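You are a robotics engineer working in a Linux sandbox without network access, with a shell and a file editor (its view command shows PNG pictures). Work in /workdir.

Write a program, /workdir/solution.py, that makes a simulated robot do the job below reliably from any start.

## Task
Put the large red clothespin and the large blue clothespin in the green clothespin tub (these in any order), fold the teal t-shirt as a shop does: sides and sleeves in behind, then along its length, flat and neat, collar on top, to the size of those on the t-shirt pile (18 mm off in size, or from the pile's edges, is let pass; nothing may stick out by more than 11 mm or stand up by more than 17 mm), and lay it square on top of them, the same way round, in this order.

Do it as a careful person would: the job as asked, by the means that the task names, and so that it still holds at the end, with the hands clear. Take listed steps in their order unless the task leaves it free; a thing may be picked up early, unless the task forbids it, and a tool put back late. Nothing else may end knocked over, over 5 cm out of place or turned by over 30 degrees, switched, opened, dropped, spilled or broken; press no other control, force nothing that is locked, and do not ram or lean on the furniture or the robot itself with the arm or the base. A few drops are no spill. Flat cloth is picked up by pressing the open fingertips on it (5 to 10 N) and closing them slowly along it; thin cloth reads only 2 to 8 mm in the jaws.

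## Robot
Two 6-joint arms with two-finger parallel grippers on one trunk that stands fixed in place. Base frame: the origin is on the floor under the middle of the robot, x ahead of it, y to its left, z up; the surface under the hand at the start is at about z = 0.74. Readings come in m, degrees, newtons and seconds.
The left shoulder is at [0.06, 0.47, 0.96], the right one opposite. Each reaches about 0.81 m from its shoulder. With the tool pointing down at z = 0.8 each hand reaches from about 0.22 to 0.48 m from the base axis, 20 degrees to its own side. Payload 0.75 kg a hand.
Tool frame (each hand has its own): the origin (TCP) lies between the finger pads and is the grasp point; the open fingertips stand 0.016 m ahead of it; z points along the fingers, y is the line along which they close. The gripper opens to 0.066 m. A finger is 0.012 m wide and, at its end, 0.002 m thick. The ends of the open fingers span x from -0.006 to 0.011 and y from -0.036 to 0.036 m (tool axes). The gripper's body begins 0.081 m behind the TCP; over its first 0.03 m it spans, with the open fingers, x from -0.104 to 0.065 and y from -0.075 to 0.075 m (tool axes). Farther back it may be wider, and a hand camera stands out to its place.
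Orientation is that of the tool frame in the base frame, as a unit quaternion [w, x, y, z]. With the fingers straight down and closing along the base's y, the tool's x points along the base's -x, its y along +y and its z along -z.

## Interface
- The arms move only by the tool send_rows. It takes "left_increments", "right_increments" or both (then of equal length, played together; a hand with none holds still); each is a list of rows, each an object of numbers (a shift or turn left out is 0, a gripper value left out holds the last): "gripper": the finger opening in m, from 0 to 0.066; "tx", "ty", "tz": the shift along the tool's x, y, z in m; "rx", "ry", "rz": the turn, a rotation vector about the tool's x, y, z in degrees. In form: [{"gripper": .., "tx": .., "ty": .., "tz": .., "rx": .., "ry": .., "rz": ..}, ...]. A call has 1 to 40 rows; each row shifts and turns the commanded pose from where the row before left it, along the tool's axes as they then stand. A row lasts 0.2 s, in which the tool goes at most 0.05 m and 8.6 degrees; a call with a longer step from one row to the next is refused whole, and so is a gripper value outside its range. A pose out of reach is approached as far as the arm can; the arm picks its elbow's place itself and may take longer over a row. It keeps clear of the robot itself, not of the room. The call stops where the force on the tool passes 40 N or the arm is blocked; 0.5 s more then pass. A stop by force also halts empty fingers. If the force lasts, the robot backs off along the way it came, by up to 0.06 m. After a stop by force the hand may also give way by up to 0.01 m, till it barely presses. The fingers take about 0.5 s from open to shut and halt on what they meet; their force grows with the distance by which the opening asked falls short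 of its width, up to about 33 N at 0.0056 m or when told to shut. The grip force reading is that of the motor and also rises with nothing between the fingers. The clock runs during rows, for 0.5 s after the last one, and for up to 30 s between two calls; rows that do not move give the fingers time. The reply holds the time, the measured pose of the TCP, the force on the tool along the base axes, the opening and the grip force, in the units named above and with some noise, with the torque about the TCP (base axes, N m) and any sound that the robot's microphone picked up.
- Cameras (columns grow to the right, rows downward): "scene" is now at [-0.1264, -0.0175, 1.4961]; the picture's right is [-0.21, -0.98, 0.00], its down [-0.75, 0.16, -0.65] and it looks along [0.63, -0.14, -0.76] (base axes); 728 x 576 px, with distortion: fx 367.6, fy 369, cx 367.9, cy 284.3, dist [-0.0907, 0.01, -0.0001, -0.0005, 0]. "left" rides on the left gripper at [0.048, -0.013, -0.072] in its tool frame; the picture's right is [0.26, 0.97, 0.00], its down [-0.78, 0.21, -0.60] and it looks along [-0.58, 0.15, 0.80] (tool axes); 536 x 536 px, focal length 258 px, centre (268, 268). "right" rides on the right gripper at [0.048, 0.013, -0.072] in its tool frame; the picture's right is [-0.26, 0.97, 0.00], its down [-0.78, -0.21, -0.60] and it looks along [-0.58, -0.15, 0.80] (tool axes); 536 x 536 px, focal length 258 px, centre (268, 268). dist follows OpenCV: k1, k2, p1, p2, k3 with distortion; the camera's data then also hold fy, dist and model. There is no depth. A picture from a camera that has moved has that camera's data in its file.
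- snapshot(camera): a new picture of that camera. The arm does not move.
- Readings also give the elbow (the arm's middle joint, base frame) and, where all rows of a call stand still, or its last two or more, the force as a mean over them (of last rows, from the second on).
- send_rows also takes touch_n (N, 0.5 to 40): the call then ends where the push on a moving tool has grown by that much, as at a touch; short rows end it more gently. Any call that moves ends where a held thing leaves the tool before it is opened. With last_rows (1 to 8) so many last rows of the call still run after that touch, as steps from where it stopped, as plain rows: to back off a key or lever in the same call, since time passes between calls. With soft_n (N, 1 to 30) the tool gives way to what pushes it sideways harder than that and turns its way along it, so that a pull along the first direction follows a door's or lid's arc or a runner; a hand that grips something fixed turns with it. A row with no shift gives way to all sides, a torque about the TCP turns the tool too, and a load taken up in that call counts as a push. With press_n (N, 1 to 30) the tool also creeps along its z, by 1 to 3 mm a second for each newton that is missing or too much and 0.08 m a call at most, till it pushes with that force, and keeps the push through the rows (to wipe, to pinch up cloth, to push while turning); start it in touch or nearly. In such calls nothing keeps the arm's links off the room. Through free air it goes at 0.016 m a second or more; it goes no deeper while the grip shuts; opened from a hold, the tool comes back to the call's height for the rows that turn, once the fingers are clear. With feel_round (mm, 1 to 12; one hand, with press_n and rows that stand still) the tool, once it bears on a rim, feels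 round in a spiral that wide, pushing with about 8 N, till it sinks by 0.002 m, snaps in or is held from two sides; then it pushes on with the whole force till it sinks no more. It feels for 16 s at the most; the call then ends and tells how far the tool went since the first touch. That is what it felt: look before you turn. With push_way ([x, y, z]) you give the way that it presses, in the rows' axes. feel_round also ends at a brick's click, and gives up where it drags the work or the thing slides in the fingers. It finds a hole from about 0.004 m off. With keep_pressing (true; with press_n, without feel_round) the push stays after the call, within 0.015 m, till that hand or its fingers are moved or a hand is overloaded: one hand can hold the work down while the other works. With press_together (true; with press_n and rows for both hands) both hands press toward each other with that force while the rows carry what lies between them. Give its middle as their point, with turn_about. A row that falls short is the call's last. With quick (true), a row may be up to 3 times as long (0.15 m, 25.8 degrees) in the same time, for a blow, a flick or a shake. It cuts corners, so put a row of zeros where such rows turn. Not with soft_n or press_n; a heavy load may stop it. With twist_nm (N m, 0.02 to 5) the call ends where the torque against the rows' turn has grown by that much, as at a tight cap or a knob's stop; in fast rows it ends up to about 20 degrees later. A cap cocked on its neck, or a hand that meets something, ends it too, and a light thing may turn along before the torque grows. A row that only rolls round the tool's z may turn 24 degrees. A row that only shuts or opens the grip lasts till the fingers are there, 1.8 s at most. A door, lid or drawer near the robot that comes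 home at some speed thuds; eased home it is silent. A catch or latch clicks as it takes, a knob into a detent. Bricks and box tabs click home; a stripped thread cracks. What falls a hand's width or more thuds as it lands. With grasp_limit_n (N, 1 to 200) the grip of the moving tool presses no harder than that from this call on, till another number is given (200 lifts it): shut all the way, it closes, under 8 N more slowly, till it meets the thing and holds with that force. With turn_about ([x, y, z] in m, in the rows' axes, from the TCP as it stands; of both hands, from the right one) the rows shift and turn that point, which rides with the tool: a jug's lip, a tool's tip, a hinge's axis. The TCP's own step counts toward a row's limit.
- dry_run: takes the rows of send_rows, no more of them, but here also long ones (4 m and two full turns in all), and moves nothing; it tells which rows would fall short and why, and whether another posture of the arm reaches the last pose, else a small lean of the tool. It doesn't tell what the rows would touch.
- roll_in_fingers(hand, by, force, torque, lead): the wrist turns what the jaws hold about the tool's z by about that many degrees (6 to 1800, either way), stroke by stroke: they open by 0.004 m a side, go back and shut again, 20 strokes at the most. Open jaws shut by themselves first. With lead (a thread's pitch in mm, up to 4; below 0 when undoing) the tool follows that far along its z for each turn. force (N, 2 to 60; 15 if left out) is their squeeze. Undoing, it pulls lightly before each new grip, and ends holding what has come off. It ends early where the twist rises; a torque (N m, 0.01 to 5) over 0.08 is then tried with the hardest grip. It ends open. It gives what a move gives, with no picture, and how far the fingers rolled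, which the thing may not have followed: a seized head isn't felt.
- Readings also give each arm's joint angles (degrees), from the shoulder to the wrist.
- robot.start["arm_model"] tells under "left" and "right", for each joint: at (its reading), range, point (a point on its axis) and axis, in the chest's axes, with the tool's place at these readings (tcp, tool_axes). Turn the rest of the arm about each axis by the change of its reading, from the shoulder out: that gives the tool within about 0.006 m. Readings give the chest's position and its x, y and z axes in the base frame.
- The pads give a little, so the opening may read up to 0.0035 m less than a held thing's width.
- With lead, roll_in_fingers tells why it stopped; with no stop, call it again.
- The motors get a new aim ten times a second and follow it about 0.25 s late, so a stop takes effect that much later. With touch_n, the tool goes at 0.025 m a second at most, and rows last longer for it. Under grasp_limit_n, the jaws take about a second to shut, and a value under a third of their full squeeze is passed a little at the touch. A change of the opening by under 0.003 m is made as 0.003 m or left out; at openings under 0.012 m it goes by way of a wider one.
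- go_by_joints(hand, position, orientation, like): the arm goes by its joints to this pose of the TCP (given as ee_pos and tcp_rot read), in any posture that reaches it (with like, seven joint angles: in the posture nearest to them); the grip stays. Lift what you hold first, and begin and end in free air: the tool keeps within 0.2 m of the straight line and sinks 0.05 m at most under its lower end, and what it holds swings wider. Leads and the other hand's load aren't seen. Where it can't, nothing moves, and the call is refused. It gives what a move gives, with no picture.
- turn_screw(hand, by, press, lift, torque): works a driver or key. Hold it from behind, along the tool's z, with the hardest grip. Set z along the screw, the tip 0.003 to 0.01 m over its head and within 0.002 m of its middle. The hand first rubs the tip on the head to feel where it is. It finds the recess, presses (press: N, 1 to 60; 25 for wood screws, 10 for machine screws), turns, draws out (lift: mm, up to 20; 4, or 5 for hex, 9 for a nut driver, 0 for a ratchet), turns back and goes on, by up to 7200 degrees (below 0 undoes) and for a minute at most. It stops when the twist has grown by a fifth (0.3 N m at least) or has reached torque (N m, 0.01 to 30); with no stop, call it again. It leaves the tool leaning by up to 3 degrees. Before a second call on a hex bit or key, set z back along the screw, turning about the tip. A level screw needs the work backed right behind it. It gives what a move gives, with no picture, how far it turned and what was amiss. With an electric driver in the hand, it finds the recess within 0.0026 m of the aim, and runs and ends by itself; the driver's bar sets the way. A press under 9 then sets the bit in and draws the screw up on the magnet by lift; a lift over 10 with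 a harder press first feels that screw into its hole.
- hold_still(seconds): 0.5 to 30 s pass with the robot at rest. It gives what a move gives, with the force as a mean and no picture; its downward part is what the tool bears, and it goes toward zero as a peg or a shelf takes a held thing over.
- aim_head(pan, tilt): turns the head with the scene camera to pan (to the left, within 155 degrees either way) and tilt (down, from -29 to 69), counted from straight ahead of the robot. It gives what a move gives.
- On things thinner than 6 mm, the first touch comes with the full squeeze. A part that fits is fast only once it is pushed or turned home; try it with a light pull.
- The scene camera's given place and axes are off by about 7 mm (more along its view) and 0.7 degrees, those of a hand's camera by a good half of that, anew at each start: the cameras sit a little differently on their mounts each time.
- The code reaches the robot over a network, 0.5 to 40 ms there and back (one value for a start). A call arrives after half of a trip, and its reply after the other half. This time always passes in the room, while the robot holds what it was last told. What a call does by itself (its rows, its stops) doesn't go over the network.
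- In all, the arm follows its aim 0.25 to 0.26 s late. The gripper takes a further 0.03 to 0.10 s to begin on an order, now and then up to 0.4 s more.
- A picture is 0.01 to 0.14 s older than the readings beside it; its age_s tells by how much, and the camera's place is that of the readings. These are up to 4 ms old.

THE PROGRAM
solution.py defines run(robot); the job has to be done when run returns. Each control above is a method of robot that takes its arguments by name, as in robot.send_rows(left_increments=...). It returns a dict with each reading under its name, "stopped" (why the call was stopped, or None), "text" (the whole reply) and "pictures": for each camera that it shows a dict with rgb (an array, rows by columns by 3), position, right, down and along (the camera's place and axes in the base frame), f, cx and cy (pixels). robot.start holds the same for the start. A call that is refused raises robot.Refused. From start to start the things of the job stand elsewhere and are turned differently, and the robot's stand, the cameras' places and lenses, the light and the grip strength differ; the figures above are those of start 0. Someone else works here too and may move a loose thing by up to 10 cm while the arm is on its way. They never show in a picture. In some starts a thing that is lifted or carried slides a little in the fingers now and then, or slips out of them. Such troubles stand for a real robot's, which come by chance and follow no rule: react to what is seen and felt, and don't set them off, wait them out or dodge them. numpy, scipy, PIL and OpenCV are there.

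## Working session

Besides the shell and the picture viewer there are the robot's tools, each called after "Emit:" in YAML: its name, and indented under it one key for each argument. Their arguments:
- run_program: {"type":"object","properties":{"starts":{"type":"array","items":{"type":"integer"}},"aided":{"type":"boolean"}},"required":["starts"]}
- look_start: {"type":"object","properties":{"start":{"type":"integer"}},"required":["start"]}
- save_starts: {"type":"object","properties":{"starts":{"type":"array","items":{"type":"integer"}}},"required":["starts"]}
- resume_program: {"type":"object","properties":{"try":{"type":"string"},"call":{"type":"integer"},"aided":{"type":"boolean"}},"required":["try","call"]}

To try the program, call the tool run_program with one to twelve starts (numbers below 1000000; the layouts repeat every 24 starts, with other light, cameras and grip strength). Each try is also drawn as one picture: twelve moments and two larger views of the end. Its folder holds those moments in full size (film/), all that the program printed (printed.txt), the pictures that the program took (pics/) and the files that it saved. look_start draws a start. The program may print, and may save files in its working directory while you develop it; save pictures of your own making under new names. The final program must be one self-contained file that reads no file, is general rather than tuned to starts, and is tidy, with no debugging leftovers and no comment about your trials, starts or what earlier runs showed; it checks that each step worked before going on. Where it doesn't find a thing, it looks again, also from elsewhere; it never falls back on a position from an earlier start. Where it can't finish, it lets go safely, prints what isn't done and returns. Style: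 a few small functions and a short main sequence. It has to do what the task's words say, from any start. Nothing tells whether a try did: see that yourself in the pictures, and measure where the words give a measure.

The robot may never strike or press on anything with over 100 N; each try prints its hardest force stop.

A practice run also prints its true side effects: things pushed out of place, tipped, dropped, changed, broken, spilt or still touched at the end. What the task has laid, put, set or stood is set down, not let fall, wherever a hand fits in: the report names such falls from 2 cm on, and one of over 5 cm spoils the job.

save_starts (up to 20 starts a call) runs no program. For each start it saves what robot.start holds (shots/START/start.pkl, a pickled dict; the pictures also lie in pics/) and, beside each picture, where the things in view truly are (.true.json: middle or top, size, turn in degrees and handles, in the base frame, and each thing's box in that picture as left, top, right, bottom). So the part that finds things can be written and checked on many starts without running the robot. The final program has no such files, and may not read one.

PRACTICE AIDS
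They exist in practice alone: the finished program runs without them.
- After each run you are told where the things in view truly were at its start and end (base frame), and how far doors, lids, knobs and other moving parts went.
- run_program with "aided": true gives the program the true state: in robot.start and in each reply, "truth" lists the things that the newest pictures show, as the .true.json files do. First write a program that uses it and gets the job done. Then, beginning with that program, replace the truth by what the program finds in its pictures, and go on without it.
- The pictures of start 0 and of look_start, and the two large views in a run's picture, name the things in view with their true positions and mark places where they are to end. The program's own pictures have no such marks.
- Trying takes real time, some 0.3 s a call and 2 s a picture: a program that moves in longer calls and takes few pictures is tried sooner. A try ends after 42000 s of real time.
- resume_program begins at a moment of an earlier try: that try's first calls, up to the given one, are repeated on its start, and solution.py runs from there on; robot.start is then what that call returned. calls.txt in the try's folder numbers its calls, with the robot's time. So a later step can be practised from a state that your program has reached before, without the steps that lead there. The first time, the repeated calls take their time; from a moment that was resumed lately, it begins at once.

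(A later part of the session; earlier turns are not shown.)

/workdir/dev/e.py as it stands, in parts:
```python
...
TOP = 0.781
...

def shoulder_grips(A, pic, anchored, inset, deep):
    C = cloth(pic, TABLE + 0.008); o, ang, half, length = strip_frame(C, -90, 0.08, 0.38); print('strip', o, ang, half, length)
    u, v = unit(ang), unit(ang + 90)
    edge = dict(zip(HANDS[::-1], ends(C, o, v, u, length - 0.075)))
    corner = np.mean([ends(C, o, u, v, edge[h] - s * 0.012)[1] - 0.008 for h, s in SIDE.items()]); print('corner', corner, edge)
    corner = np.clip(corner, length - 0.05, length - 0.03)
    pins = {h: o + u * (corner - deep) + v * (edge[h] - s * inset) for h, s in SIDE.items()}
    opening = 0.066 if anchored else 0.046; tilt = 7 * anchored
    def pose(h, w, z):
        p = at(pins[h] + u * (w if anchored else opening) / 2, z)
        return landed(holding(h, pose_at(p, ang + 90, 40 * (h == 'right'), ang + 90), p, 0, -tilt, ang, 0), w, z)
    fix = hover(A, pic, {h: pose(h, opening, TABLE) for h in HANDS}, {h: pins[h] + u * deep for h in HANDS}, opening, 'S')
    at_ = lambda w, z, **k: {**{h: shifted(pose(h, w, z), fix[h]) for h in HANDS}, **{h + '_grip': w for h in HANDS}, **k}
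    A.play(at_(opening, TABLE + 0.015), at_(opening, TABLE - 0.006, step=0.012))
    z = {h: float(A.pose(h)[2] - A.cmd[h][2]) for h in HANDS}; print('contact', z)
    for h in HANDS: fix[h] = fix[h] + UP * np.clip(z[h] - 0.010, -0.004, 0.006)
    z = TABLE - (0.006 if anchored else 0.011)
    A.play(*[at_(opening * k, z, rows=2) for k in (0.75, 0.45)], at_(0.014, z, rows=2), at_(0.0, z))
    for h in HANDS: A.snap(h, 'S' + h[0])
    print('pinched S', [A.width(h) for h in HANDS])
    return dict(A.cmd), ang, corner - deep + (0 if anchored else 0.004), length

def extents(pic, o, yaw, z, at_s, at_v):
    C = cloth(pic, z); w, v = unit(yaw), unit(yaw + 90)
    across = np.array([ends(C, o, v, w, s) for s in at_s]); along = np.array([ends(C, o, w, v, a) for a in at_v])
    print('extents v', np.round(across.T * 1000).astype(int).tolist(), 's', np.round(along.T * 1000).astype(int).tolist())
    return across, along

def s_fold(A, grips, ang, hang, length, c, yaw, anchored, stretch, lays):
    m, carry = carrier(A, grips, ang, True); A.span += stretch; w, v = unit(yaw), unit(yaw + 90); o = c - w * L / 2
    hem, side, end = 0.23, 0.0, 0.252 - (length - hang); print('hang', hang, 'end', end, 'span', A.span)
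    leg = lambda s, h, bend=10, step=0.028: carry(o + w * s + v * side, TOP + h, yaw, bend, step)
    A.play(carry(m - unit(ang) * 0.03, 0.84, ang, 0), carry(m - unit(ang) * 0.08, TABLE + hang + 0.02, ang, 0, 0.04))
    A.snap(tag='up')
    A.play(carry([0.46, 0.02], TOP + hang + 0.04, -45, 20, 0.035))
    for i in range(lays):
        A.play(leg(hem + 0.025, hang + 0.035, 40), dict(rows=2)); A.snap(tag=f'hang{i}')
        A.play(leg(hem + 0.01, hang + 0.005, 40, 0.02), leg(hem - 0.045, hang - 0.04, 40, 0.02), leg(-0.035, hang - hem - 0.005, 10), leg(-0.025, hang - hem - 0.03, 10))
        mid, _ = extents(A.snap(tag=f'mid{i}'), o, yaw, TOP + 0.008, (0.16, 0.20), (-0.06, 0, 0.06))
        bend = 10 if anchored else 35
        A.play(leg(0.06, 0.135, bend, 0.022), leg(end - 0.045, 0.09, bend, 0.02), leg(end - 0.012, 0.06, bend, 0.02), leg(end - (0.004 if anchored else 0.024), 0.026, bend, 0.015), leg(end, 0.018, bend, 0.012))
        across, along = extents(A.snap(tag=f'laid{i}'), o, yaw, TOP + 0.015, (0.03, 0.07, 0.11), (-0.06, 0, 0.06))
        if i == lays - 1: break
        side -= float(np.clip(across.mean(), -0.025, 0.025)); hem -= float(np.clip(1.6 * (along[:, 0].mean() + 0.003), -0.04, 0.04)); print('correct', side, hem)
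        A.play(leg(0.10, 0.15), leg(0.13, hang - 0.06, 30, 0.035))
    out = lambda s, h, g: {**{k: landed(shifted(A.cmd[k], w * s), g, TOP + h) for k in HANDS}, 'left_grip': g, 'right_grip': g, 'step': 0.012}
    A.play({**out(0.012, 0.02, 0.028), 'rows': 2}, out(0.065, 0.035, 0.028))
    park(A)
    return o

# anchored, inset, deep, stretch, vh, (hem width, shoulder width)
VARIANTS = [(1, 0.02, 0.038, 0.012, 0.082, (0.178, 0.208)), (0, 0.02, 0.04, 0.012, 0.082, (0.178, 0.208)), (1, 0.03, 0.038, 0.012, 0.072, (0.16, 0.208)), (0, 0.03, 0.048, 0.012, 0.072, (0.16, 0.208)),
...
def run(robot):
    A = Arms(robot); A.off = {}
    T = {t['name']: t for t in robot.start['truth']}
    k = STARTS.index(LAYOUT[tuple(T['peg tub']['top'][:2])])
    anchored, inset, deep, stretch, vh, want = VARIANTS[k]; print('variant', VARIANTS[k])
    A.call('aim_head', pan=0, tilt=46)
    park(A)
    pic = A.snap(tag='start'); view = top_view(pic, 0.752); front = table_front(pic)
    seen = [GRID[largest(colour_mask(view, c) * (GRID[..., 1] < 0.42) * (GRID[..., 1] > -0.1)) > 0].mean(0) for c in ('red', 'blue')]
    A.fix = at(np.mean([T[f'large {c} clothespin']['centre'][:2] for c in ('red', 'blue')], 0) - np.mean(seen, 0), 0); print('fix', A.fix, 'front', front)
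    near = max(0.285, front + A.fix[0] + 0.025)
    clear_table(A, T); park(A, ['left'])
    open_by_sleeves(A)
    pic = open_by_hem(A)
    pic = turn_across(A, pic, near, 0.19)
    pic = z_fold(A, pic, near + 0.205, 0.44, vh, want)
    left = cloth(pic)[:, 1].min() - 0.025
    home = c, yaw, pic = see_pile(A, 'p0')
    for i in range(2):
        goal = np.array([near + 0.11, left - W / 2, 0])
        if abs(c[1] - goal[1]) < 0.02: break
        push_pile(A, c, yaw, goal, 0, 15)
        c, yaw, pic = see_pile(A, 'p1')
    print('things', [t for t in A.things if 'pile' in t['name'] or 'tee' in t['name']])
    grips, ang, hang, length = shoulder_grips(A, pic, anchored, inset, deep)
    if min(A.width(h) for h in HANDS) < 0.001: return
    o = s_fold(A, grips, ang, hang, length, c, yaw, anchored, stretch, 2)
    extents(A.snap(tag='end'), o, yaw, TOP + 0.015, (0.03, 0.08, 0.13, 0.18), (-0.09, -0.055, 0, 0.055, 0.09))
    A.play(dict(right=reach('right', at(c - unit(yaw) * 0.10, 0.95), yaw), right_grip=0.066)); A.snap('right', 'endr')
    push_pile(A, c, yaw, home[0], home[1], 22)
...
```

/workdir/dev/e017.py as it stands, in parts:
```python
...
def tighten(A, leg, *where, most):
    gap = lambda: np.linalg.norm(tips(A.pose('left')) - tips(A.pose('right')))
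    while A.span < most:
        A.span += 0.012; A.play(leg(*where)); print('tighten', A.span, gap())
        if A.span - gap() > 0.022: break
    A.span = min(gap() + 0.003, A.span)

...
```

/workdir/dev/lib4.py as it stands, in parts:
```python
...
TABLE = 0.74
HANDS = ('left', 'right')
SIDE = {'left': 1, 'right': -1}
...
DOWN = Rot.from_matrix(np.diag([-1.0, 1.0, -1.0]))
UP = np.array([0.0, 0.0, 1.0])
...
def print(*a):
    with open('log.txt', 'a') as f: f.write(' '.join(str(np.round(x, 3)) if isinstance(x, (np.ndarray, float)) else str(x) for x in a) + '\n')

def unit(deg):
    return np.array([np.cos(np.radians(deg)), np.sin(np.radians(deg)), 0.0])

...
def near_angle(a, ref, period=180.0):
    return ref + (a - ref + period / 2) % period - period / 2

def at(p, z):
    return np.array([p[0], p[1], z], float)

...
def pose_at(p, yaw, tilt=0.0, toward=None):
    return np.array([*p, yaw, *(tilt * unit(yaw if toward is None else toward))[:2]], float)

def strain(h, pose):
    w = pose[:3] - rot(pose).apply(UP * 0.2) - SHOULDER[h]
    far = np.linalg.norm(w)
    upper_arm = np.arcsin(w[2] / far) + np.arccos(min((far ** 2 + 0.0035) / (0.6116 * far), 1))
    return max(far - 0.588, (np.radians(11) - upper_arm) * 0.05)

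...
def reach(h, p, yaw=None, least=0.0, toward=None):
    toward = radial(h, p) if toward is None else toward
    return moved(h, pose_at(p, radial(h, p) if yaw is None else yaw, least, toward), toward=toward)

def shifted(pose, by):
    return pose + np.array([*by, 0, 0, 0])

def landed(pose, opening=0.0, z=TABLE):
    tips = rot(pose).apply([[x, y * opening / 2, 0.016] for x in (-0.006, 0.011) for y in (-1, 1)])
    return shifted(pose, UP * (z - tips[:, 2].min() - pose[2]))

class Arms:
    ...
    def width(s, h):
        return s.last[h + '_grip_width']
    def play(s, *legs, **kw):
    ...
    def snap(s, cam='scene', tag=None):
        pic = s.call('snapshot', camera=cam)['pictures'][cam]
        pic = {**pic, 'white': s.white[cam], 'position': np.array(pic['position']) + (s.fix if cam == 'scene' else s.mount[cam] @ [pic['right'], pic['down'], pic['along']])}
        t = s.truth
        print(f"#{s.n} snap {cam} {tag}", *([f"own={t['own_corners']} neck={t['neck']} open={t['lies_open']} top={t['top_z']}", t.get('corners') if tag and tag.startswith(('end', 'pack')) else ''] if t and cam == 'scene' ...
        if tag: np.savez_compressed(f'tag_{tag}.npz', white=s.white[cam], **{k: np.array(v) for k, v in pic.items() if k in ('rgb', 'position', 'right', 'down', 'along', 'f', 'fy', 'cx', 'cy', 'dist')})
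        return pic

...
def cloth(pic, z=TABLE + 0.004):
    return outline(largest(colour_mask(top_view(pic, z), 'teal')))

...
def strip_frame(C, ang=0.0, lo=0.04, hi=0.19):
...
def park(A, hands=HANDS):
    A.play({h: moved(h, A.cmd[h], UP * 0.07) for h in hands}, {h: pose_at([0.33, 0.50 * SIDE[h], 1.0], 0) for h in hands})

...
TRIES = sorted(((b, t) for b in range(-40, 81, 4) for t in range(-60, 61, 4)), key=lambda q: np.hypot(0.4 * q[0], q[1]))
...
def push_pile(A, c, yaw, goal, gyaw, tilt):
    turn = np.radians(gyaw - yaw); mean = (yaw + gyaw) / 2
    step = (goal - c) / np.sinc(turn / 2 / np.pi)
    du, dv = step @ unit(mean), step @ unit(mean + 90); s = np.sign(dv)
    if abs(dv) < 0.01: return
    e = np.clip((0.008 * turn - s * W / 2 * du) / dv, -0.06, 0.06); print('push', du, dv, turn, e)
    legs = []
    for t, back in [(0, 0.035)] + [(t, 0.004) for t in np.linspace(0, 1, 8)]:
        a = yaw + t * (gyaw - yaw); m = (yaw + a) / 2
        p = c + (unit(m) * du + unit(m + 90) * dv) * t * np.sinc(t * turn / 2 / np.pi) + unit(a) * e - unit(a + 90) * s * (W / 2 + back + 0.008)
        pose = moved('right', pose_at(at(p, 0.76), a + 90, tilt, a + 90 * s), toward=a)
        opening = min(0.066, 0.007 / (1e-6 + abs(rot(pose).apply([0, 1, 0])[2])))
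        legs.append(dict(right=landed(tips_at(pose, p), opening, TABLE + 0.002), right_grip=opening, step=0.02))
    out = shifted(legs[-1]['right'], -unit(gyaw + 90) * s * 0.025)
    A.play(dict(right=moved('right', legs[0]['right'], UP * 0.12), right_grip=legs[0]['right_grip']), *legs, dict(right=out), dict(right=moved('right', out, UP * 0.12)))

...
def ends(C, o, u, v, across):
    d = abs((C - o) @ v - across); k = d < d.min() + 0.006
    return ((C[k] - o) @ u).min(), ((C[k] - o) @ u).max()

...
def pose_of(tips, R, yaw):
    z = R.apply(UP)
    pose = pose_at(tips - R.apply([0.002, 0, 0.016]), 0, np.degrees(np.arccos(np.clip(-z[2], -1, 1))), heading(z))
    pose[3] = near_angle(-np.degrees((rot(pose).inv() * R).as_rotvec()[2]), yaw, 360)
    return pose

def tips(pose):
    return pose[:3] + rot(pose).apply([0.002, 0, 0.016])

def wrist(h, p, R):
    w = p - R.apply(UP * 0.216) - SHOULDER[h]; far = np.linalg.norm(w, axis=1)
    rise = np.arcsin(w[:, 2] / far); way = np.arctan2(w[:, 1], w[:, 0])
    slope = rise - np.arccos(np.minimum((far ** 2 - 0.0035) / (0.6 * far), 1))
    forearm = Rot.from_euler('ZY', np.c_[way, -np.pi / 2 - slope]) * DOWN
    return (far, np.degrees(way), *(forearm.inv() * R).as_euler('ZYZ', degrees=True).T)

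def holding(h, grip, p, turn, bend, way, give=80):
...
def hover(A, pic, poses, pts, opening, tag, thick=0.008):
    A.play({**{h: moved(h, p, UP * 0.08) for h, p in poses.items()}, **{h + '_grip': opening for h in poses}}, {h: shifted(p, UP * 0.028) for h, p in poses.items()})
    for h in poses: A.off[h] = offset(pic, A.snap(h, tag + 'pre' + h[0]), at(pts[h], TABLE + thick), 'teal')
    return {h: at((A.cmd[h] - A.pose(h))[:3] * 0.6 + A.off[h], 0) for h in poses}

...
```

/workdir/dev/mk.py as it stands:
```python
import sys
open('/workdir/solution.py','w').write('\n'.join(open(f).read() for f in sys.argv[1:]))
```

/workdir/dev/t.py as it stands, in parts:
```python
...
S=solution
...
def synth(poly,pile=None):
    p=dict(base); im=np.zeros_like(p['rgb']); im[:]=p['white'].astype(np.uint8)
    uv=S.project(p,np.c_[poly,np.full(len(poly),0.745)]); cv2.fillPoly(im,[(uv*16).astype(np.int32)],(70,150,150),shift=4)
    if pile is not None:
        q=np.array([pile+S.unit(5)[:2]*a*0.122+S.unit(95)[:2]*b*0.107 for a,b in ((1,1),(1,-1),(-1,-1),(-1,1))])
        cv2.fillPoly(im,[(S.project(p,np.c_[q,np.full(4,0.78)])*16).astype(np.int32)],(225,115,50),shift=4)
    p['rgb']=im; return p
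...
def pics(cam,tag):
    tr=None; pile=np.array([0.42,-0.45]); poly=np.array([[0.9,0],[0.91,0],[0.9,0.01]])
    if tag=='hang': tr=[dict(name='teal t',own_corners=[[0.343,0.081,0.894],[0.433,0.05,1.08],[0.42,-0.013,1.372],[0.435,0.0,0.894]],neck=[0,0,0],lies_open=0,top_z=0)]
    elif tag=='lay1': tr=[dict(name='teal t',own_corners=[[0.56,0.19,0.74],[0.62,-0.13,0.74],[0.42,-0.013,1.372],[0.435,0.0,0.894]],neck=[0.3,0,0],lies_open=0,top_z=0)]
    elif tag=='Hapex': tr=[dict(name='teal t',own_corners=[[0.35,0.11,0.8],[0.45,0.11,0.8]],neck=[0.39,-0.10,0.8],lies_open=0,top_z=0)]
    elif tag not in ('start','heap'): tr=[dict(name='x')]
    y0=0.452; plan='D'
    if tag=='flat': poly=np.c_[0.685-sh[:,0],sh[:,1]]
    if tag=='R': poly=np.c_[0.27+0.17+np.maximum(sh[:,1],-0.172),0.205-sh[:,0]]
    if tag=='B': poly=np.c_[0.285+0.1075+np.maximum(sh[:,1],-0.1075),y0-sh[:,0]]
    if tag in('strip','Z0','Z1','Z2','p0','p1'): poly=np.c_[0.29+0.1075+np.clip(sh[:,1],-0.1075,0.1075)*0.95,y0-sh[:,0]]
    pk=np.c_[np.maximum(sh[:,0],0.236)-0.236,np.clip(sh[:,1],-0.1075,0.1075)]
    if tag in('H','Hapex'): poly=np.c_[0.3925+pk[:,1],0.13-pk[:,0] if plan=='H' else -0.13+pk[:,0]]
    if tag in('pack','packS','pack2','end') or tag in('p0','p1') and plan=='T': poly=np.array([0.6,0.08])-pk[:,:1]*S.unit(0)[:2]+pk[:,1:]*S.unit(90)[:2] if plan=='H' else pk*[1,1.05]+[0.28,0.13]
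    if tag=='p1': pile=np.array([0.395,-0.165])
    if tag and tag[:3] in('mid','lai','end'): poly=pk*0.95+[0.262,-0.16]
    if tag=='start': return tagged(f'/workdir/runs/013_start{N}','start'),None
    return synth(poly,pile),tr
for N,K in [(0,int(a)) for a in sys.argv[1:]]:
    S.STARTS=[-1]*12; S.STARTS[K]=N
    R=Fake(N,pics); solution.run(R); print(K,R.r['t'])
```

```bash
cd /workdir; python3 - <<'E'
import re
lib=open('dev/lib4.py').read()
def cut(s,name): return re.sub(r'^def '+name+r'\(.*?(?=^def |^[A-Z]+ = |\Z)','',s,flags=re.S|re.M)
lib=cut(cut(lib,'holding'),'carrier')
lib=re.sub(r'^TRIES = .*\n','GIVE = np.stack(np.meshgrid(np.arange(-30, 73, 3), np.arange(-39, 55, 3), np.arange(-20, 21, 5)), -1).reshape(-1, 3)\n',lib,flags=re.M)
lib+='''def holding(h, p, ang, yaw, out=0, pitch=0, cost=(1, 1, 2)):
    tries = GIVE[np.argsort(np.linalg.norm(GIVE * cost, axis=1))] + [out, pitch, ang]
    for some in np.split(tries, [30, 600]):
        R = Rot.from_euler('xyz', some * [-SIDE[h], -1, 1], degrees=True) * Rot.from_euler('z', yaw, degrees=True) * DOWN
        far, arm, q4, q5, q6 = wrist(h, p, R)
        for i in np.flatnonzero((far < 0.588) & (R.apply(UP)[:, 2] < -0.1) & (abs(q4) < 105) & (q5 > 18) & (abs(q6) < 166)):
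            pose = pose_of(p, R[i], ang + yaw)
            if strain(h, pose) <= 0: return pose
    return reach(h, p, ang + yaw)
'''
open('dev/lib4.py','w').write(lib)
e=open('dev/e.py').read()
a=e.index('def shoulder_grips'); b=e.index('def extents')
e=e[:a]+'''def shoulder_grips(A, pic, mode, inset, deep):
    C = cloth(pic, TABLE + 0.008); o, ang, half, length = strip_frame(C, -90, 0.08, 0.38); print('strip', o, ang, half, length)
    u, v = unit(ang), unit(ang + 90)
    edge = dict(zip(HANDS[::-1], ends(C, o, v, u, length - 0.07)))
    corner = np.mean([ends(C, o, u, v, edge[h] - s * 0.012)[1] - 0.008 for h, s in SIDE.items()]); print('corner', corner, edge)
    corner = np.clip(corner, length - 0.05, length - 0.03)
    pins = {h: o + u * (corner - deep) + v * (edge[h] - s * inset) for h, s in SIDE.items()}
    opening = 0.046 if mode == 'ridge' else 0.066; held = {}
    def pose(h, w, z):
        p = at(pins[h] + (v * SIDE[h] if mode == 'side' else u) * (opening if mode == 'ridge' else w) / 2, z)
        return landed(holding(h, p, ang, 0, 2, 0, (20, 1, 20)) if mode == 'side' else holding(h, p, ang, 90, 20 * (h == 'right'), -4 * (mode == 'top'), (1, 4, 20)), w, z)
    for hands in (['right'], ['left']) if mode == 'side' else (HANDS,):
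        fix = hover(A, pic, {h: pose(h, opening, TABLE) for h in hands}, {h: pins[h] + u * deep + v * SIDE[h] * inset for h in hands}, opening, 'S')
        at_ = lambda w, z, **k: {**{h: shifted(pose(h, w, z), fix[h]) for h in hands}, **{h + '_grip': w for h in hands}, **k}
        A.play(at_(opening, TABLE + 0.015), at_(opening, TABLE - 0.006, step=0.012))
        z = {h: float(A.pose(h)[2] - A.cmd[h][2]) for h in hands}; print('contact', z)
        for h in hands: fix[h] = fix[h] + UP * np.clip(z[h] - 0.010, -0.004, 0.006)
        z = TABLE - (0.011 if mode == 'ridge' else 0.006)
        A.play(*[at_(opening * k, z, rows=2) for k in (0.75, 0.45)], at_(0.014, z, rows=2), at_(0.0, z))
        for h in hands: A.snap(h, 'S' + h[0]); held[h] = tips(A.cmd[h])
        if hands == ['right']: A.play(dict(right=holding('right', at(held['right'], TABLE + 0.012) - v * 0.005, ang, 0, 25)))
    print('pinched S', [A.width(h) for h in HANDS])
    return held, ang, corner - deep + 0.004 * (mode == 'ridge'), length

'''+e[b:]
a=e.index('def s_fold'); b=e.index('# anchored')
e=e[:a]+'''def tighten(A, leg, most):
    gap = lambda: np.linalg.norm(tips(A.pose('left')) - tips(A.pose('right')))
    while A.span < most:
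        A.span += 0.012; A.play(leg()); print('tighten', A.span, gap())
        if A.span - gap() > 0.02: break
    A.span = min(gap() + 0.003, A.span)

def s_fold(A, held, ang, hang, length, c, yaw, mode, stretch, lays):
    m = (held['left'] + held['right']) / 2; A.span = (held['left'] - held['right']) @ unit(ang + 90) + stretch
    w, v = unit(yaw), unit(yaw + 90); o = c - w * L / 2; sideways = mode == 'side'
    def carry(p, z, to, out, pitch, step=0.03):
        return {**{h: holding(h, at(p, z) + unit(to + 90) * s * A.span / 2, to, 0 if sideways else 90, out, pitch) for h, s in SIDE.items()}, 'step': step}
    hem, side, end = 0.23, 0.0, 0.252 - (length - hang); print('hang', hang, 'end', end, 'span', A.span)
    up, down = ((62, 45), (52, 25)) if sideways else ((25, 30), (20, 10 if mode == 'top' else 35))
    leg = lambda s, h, lean, step=0.028: carry(o + w * s + v * side, TOP + h, yaw, *lean, step)
    A.play(carry(m - unit(ang) * 0.02, 0.82, ang, 22, 10), carry(m - unit(ang) * 0.08, TABLE + hang + 0.02, ang, 25, 30, 0.04))
    A.snap(tag='up')
    A.play(carry([0.45, 0.04], TOP + hang + 0.04, -40, *up, 0.035))
    for i in range(lays):
        A.play(leg(hem + 0.025, hang + 0.035, up), dict(rows=1))
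        if sideways and i == 0: tighten(A, lambda: leg(hem + 0.025, hang + 0.035, up), 0.175)
        A.snap(tag=f'hang{i}')
        A.play(leg(hem + 0.01, hang + 0.005, up, 0.02), leg(hem - 0.045, hang - 0.04, up, 0.02), leg(-0.035, hang - hem - 0.005, up), leg(-0.025, hang - hem - 0.03, up))
        mid, _ = extents(A.snap(tag=f'mid{i}'), o, yaw, TOP + 0.008, (0.16, 0.20), (-0.06, 0, 0.06))
        A.play(leg(0.06, 0.135, up, 0.022), leg(end - 0.045, 0.095, down, 0.02), leg(end - 0.012, 0.065, down, 0.02), leg(end - (0.004 if mode == 'top' else 0.022), 0.028, down, 0.015), leg(end, 0.018, (down[0], down[1] * 0.5), 0.012))
        across, along = extents(A.snap(tag=f'laid{i}'), o, yaw, TOP + 0.015, (0.03, 0.07, 0.11), (-0.06, 0, 0.06))
        if i == lays - 1: break
        side -= float(np.clip(across.mean(), -0.025, 0.025)); hem -= float(np.clip(1.6 * (along[:, 0].mean() + 0.003), -0.04, 0.04)); print('correct', side, hem)
        A.play(leg(0.10, 0.15, up), leg(0.13, hang - 0.06, up, 0.035))
    if sideways:
        A.play({**{h: shifted(A.cmd[h], UP * 0.003) for h in HANDS}, 'left_grip': 0.02, 'right_grip': 0.02, 'rows': 2},
               {**{h: shifted(A.cmd[h], UP * 0.008 + v * s * ((W - A.span) / 2 + 0.015)) for h, s in SIDE.items()}, 'step': 0.012})
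    else:
        out = lambda s, h: {**leg(end + s, h, (down[0], down[1] * 0.5), 0.012), 'left_grip': 0.028, 'right_grip': 0.028}
        A.play({**out(0.012, 0.024), 'rows': 2}, out(0.065, 0.04))
    park(A)
    return o

'''+e[b:]
a=e.index('# anchored'); b=e.index('def run')
e=e[:a]+'''# mode, inset, deep, stretch, vh, (hem width, shoulder width)
N, M, B = (0.072, (0.165, 0.208)), (0.082, (0.178, 0.208)), (0.092, (0.19, 0.208))
VARIANTS = [('side', 0.045, 0.02, 0, *M), ('ridge', 0.02, 0.04, 0.012, *M), ('side', 0.045, 0.02, 0, *N), ('top', 0.02, 0.038, 0.012, *N),
            ('side', 0.035, 0.015, 0, *B), ('ridge', 0.03, 0.048, 0.015, *N), ('side', 0.035, 0.015, 0, *M), ('top', 0.015, 0.03, 0.012, *M),
            ('side', 0.045, 0.032, 0, *M), ('ridge', 0.015, 0.032, 0.015, *B), ('side', 0.028, 0.02, 0, *N), ('top', 0.028, 0.045, 0.015, *M)]

'''+e[b:]
e=e.replace("anchored, inset, deep, stretch, vh, want","mode, inset, deep, stretch, vh, want").replace("pic, anchored, inset","pic, mode, inset").replace("yaw, anchored, stretch","yaw, mode, stretch")
e=e.replace("near + 0.205, 0.44, vh","near + 0.205, 0.46, vh").replace("cloth(pic)[:, 1].min() - 0.025","cloth(pic)[:, 1].min() - 0.015")
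e=e.replace("goal = np.array([near + 0.11, left - W / 2, 0])","goal = np.array([near + 0.115, left - 0.138, 0])").replace("push_pile(A, c, yaw, goal, 0, 15)","push_pile(A, c, yaw, goal, 17, 15)")
open('dev/e.py','w').write(e)
t=open('dev/t.py').read().replace('y0=0.452','y0=0.472').replace("S.unit(5)","S.unit(17)").replace("S.unit(95)","S.unit(107)").replace("[0.395,-0.165]","[0.40,-0.16]")
t=t.replace("poly=pk*0.95+[0.262,-0.16]","poly=np.array([0.40,-0.16])+(pk[:,:1]-0.125)*S.unit(17)[:2]+pk[:,1:]*S.unit(107)[:2]")
open('dev/t.py','w').write(t)
E
python3 dev/mk.py dev/lib4.py dev/e.py; cd /tmp/w; for k in 0 3; do rm -f log.txt; python3 /workdir/dev/t.py $k 2>&1 | tail -22; sed -n '/^strip/,/scene end/p' log.txt | grep -v snap | sed 's/err=.*//' | cut -c1-130 | awk '/ l \[/{l=$0;next} {print l, $0; l=""}' | sed 's/t=[0-9.]* r=[0-9]*//g'; done
```

```text
WRIST left [ 0.425 -0.037  0.818] [  98.   11. -160.] t 172.7
WRIST left [ 0.43  -0.035  0.815] [ 113.    4. -177.] t 172.7
WRIST left [ 0.436 -0.032  0.813] [-107.    4.   41.] t 172.7
WRIST left [ 0.441 -0.03   0.811] [-94.  11.  26.] t 172.7
WRIST left [ 0.419 -0.043  0.846] [-114.    9.   48.] t 177.6
WRIST left [ 0.405 -0.05   0.865] [-149.    5.   85.] t 177.6
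WRIST left [ 0.391 -0.057  0.884] [152.   6. 147.] t 177.6
WRIST left [ 0.377 -0.064  0.902] [122.  10. 179.] t 177.6
WRIST left [ 0.433 -0.055  0.818] [  43.   10. -109.] t 187.5
WRIST left [ 0.439 -0.053  0.815] [-14.   6. -54.] t 187.5
WRIST left [ 0.446 -0.05   0.812] [-68.  11.  -2.] t 187.5
0 212.6
 strip [0.393 0.476 0.   ] -90.126 0.102 0.476
 corner 0.447 {'right': np.float64(-0.10016133327994022), 'left': np.float64(0.10186463226517713)}
 #64  r [0.303 0.048 0.785] [-90   2   0] 
 #66  r [0.303 0.048 0.751] [-90   2   0] 
 contact {'right': -9.992007221626409e-16}
 #67  r [0.336 0.048 0.746] [-90   2   0] 
 #69  r [0.327 0.05  0.767] [-89  19  -6] 
#72  l [0.483 0.049 0.752] [-90  -2  -6]  contact {'left': -6.106226635438361e-15}
#73  l [0.45  0.048 0.746] [-90  -2   0]  pinched S [0.004, 0.004]
 hang 0.426 end 0.202 span 0.112
#75  l [0.451 0.14  1.198] [-93  -8 -48]  #75  r [0.337 0.13  1.186] [-90  25  54] 
#77  l [0.488 0.098 1.253] [-71  -5 -75]  #77  r [ 0.402 -0.011  1.254] [-12  62  35] 
#78  l [ 0.503 -0.046  1.247] [-21  41 -66]  #78  r [ 0.542 -0.182  1.248] [49  7 72] 
#79  l [ 0.501 -0.041  1.247] [-19  43 -63]  #79  r [ 0.544 -0.188  1.248] [49  7 72] 
 tighten 0.124 0.124
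#80  l [ 0.499 -0.035  1.248] [-17  42 -63]  #80  r [ 0.545 -0.193  1.249] [47 10 70] 
 tighten 0.136 0.136
#81  l [ 0.497 -0.03   1.248] [-15  43 -60]  #81  r [ 0.547 -0.199  1.249] [47 10 70] 
 tighten 0.148 0.148
#82  l [ 0.496 -0.024  1.248] [-13  42 -59]  #82  r [ 0.549 -0.205  1.249] [47 10 70] 
 tighten 0.16 0.16
#83  l [ 0.494 -0.019  1.249] [-11  43 -56]  #83  r [ 0.55  -0.21   1.249] [47 10 70] 
 tighten 0.172 0.172
#84  l [ 0.492 -0.013  1.249] [-11  43 -56]  #84  r [ 0.551 -0.216  1.249] [45 13 68] 
 tighten 0.184 0.184
#86  l [ 0.223 -0.095  0.955] [ -8  45 -49]  #86  r [ 0.285 -0.297  0.954] [45  5 70] 
 extents v [[-85, -55], [120, 88]] s [[-25, -25, -24], [195, 195, 208]]
#88  l [ 0.447 -0.028  0.809] [ 15  17 -49]  #88  r [ 0.506 -0.229  0.809] [23 -7 53] 
 extents v [[-82, -81, -80], [121, 120, 121]] s [[-27, -27, -27], [188, 191, 201]]
 correct -0.02 0.268
#90  l [ 0.378 -0.068  1.154] [-11  43 -56]  #90  r [ 0.439 -0.271  1.154] [45  5 70] 
#91  l [ 0.535 -0.02   1.247] [-26  43 -67]  #91  r [ 0.592 -0.224  1.248] [46 23 70] 
#93  l [ 0.229 -0.114  0.916] [ -8  45 -49]  #93  r [ 0.291 -0.316  0.915] [45  5 70] 
 extents v [[-85, -55], [120, 88]] s [[-25, -25, -24], [195, 195, 208]]
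#95  l [ 0.452 -0.047  0.809] [ 15  17 -49]  #95  r [ 0.511 -0.248  0.809] [23 -7 53] 
 extents v [[-82, -81, -80], [121, 120, 121]] s [[-27, -27, -27], [188, 191, 201]]
#97  l [ 0.444 -0.018  0.817] [ 15  17 -49]  #97  r [ 0.52  -0.277  0.817] [23 -7 53] 
#98  l [0.33 0.5  1.  ] [0 0 0]  #98  r [ 0.33 -0.5   1.  ] [0 0 0] 
WRIST left [ 0.349 -0.065  1.089] [  25.   58. -172.] t 157.2
WRIST left [ 0.33  -0.071  1.071] [  28.   58. -176.] t 157.2
WRIST left [ 0.31  -0.077  1.054] [ 30.  59. 180.] t 157.2
WRIST left [ 0.291 -0.083  1.036] [ 32.  60. 176.] t 157.2
WRIST left [ 0.272 -0.09   1.019] [ 33.  61. 173.] t 157.2
WRIST left [ 0.337 -0.071  0.912] [ 25.  48. 178.] t 161.3
WRIST left [ 0.354 -0.066  0.905] [  16.   50. -176.] t 161.3
WRIST left [ 0.389 -0.065  0.877] [  19.   40. -174.] t 165.0
WRIST left [ 0.376 -0.072  0.898] [ 28.  39. 179.] t 165.0
WRIST left [ 0.362 -0.079  0.92 ] [ 37.  39. 172.] t 165.0
WRIST left [ 0.358 -0.083  1.007] [ 39.  46. 176.] t 165.0
WRIST left [ 0.363 -0.081  1.04 ] [  35.   49. -179.] t 165.0
WRIST left [ 0.368 -0.08   1.073] [  32.   53. -174.] t 165.0
WRIST left [ 0.372 -0.079  1.069] [  33.   52. -173.] t 170.0
WRIST left [ 0.353 -0.085  1.051] [  34.   53. -177.] t 170.0
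WRIST left [ 0.334 -0.091  1.033] [ 36.  54. 179.] t 170.0
WRIST left [ 0.315 -0.097  1.016] [ 36.  55. 176.] t 170.0
WRIST left [ 0.296 -0.103  0.998] [ 37.  56. 173.] t 170.0
WRIST left [ 0.327 -0.094  0.919] [ 33.  46. 172.] t 174.5
WRIST left [ 0.343 -0.089  0.912] [ 24.  48. 179.] t 174.5
WRIST left [ 0.36  -0.085  0.905] [  15.   51. -174.] t 174.5
3 199.6
 strip [0.393 0.476 0.   ] -90.126 0.102 0.476
 corner 0.447 {'right': np.float64(-0.10016133327994022), 'left': np.float64(0.10186463226517713)}
#64  l [0.473 0.034 0.788] [-1 12  4]  #64  r [0.308 0.034 0.789] [-1 20  4] 
#67  l [0.473 0.034 0.754] [-1 12  4]  #67  r [0.308 0.034 0.755] [-1 20  4] 
 contact {'left': -5.773159728050814e-15, 'right': 1.7763568394002505e-15}
#68  l [0.475 0.067 0.747] [0 3 4]  #68  r [0.308 0.067 0.749] [-1 20  4] 
 pinched S [0.004, 0.004]
 hang 0.408 end 0.184 span 0.174
#71  l [0.483 0.16  1.179] [  2  -4 -48]  #71  r [0.306 0.148 1.168] [ 0 21 54] 
#73  l [0.502 0.119 1.239] [ 45  23 -46]  #73  r [ 0.383 -0.03   1.24 ] [62 47 19] 
#74  l [ 0.492 -0.018  1.229] [ 82  45 -48]  #74  r [ 0.543 -0.204  1.236] [117  30  37] 
#76  l [ 0.224 -0.105  0.941] [100  34 -17]  #76  r [ 0.278 -0.285  0.942] [114  19  33] 
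 extents v [[-85, -55], [120, 88]] s [[-25, -25, -24], [195, 195, 208]]
#78  l [ 0.43  -0.044  0.813] [106  10 -18]  #78  r [ 0.483 -0.221  0.815] [108  -1  21] 
 extents v [[-82, -81, -80], [121, 120, 121]] s [[-27, -27, -27], [188, 191, 201]]
 correct -0.02 0.268
#80  l [ 0.377 -0.077  1.139] [ 94  41 -29]  #80  r [ 0.432 -0.259  1.142] [114  19  33] 
#81  l [ 0.534 -0.025  1.228] [ 66  52 -54]  #81  r [ 0.584 -0.213  1.234] [114  36  40] 
#83  l [ 0.23  -0.124  0.903] [100  34 -17]  #83  r [ 0.283 -0.304  0.904] [114  19  33] 
 extents v [[-85, -55], [120, 88]] s [[-25, -25, -24], [195, 195, 208]]
#85  l [ 0.436 -0.063  0.813] [106  10 -18]  #85  r [ 0.489 -0.24   0.815] [108  -1  21] 
 extents v [[-82, -81, -80], [121, 120, 121]] s [[-27, -27, -27], [188, 191, 201]]
#87  l [ 0.497 -0.043  0.834] [105  15 -23]  #87  r [ 0.551 -0.221  0.837] [108  -1  21] 
#88  l [0.33 0.5  1.  ] [0 0 0]  #88  r [ 0.33 -0.5   1.  ] [0 0 0] 
```

```bash
cd /workdir; sed -i 's/(abs(q4) < 105) \& (q5 > 18)/(abs(q4) < 105) \& ((q5 * np.cos(np.radians(q4)) > 12) | (q5 > 42))/' dev/lib4.py
python3 - <<'E'
e=open('/workdir/dev/e.py').read()
e=e.replace("goal = np.array([near + 0.115, left - 0.138, 0])","goal = np.array([near + 0.115, left - (0.134 if mode == 'side' else 0.112), 0])").replace("push_pile(A, c, yaw, goal, 17, 15)","push_pile(A, c, yaw, goal, 15 * (mode == 'side'), 15)")
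open('/workdir/dev/e.py','w').write(e)
t=open('/workdir/dev/t.py').read().replace("S.unit(17)","S.unit(Y)").replace("S.unit(107)","S.unit(Y+90)").replace("    S.STARTS=[-1]*12","    Y=15*(S.VARIANTS[K][0]=='side'); S.STARTS=[-1]*12")
open('/workdir/dev/t.py','w').write(t)
E
python3 dev/mk.py dev/lib4.py dev/e.py; cd /tmp/w; python3 /workdir/dev/t.py 0 1 3 2>&1 | tail -22
```

```text
1 209.0
WRIST left [ 0.294 -0.056  1.017] [  39.   33. -176.] t 166.2
WRIST left [ 0.274 -0.056  0.999] [ 44.  34. 177.] t 166.2
WRIST left [ 0.266 -0.056  0.937] [ 42.  31. 174.] t 170.3
WRIST left [ 0.288 -0.057  0.934] [  34.   32. -178.] t 170.3
WRIST left [ 0.507 -0.074  1.192] [  30.    9. -163.] t 176.9
WRIST left [ 0.529 -0.075  1.203] [ 97.   3. 129.] t 176.9
WRIST left [ 0.55  -0.076  1.214] [169.   7.  56.] t 176.9
WRIST left [ 0.572 -0.078  1.224] [180.  10.  43.] t 176.9
WRIST left [ 0.572 -0.078  1.224] [180.  10.  43.] t 176.9
WRIST left [ 0.568 -0.076  1.22 ] [174.   8.  55.] t 179.2
WRIST left [ 0.565 -0.074  1.216] [157.   4.  78.] t 179.2
WRIST left [ 0.561 -0.072  1.212] [ 92.   3. 149.] t 179.2
WRIST left [ 0.557 -0.071  1.208] [  42.    6. -155.] t 179.2
WRIST left [ 0.554 -0.069  1.204] [  29.   10. -136.] t 179.2
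WRIST left [ 0.314 -0.067  0.996] [  40.   32. -175.] t 179.2
WRIST left [ 0.294 -0.068  0.978] [ 43.  32. 179.] t 179.2
WRIST left [ 0.274 -0.068  0.96 ] [ 45.  33. 174.] t 179.2
WRIST left [ 0.279 -0.069  0.911] [ 38.  36. 177.] t 184.7
WRIST left [ 0.296 -0.069  0.917] [  32.   36. -176.] t 184.7
LOW right [0.383 0.005 0.759] 0.736
3 210.0
```

```bash
cd /workdir; python3 - <<'E'
l=open('/workdir/dev/lib4.py').read()
l=l.replace("(abs(q6) < 166))","(abs(near_angle(-q6, ang + yaw - arm, 360)) < 166))").replace("pose_at(at(p, 0.76), a + 90, tilt, a + 90 * s)","pose_at(at(p, 0.76), a + 90 * s, tilt, a + 90 * s)")
open('/workdir/dev/lib4.py','w').write(l)
e=open('/workdir/dev/e.py').read()
e=e.replace("holding(h, p, ang, 90, 20 * (h == 'right'), -4","holding(h, p, ang, -90 * SIDE[h], 18 * (h == 'right'), -4")
e=e.replace("(['right'], ['left']) if mode == 'side' else (HANDS,)","(['right'], ['left']) if mode == 'side' else (['left'], ['right'])")
e=e.replace("        if hands == ['right']: A.play(dict(right=holding('right', at(held['right'], TABLE + 0.012) - v * 0.005, ang, 0, 25)))\n",
"        if len(held) == 1: A.play({h: holding(h, at(held[h], TABLE + 0.010), ang, -90 * SIDE[h] * (mode != 'side'), 25, 0, (2, 1, 4)) for h in hands})\n")
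e=e.replace("0 if sideways else 90, out","0 if sideways else -90 * s, out").replace("(0.134 if mode == 'side' else 0.112)","0.134").replace("15 * (mode == 'side')","15")
open('/workdir/dev/e.py','w').write(e)
t=open('/workdir/dev/t.py').read().replace("Y=15*(S.VARIANTS[K][0]=='side')","Y=15")
open('/workdir/dev/t.py','w').write(t)
E
python3 dev/mk.py dev/lib4.py dev/e.py; cd /tmp/w; rm log.txt; python3 /workdir/dev/t.py 0 1 3 2>&1 | tail -22; tac log.txt | sed '/^strip/q' | tac | grep -v snap | sed 's/err=.*//' | cut -c1-130 | grep '^#' | sed 's/t=[0-9.]* r=[0-9]*//g' | paste - - | head -22
```

```text
WRIST left [ 0.387 -0.049  0.894] [ 38.  12. -99.] t 172.9
WRIST left [ 0.407 -0.052  0.867] [ -5.  11. -59.] t 177.4
WRIST left [ 0.393 -0.059  0.886] [ 17.  12. -80.] t 177.4
0 211.2
1 207.6
3 208.2
#64  l [0.469 0.034 0.787] [-181   12    4] 	#66  l [0.469 0.034 0.753] [-181   12    4] 
#67  l [0.472 0.067 0.746] [-180    0    4] 	#69  l [0.477 0.073 0.765] [-184  -19  -20] 
#70  r [0.309 0.034 0.789] [-1 18  4] 	#72  r [0.309 0.034 0.755] [-1 18  4] 
#73  r [0.309 0.067 0.749] [-1 18  4] 	#75  l [0.479 0.16  1.179] [-178   -4  -48] 
#75  r [0.306 0.148 1.168] [ 0 21 54] 	#77  l [0.499 0.117 1.24 ] [-135   23  -46] 
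#77  r [ 0.383 -0.03   1.24 ] [62 47 19] 	#78  l [ 0.494 -0.025  1.231] [-101   45  -50] 
#78  r [ 0.54  -0.21   1.236] [115  31  36] 	#80  l [ 0.225 -0.104  0.942] [-82  34 -18] 
#80  r [ 0.272 -0.281  0.942] [112  20  32] 	#82  l [ 0.434 -0.05   0.815] [-76  10 -18] 
#82  r [ 0.48  -0.225  0.815] [106  -1  21] 	#84  l [ 0.379 -0.08   1.14 ] [-88  40 -30] 
#84  r [ 0.427 -0.26   1.142] [112  20  32] 	#85  l [ 0.534 -0.034  1.228] [-117   56  -54] 
#85  r [ 0.582 -0.219  1.234] [116  36  39] 	#87  l [ 0.23  -0.122  0.904] [-82  34 -18] 
#87  r [ 0.277 -0.3    0.904] [112  20  32] 	#89  l [ 0.438 -0.068  0.814] [-76  10 -21] 
#89  r [ 0.485 -0.244  0.815] [106  -1  21] 	#91  l [ 0.5   -0.05   0.836] [-77  15 -26] 
#91  r [ 0.548 -0.227  0.837] [106  -1  21] 	#92  l [0.33 0.5  1.  ] [0 0 0] 
#92  r [ 0.33 -0.5   1.  ] [0 0 0] 	#94  r [ 0.302 -0.178  0.95 ] [15  0  0] 
#96  r [ 0.406 -0.304  0.761] [-75   6 -21] 	#97  r [ 0.401 -0.294  0.881] [-75   6 -21] 
#98  r [ 0.6  -0.6   1.12] [ 0 23 -6] 	
```

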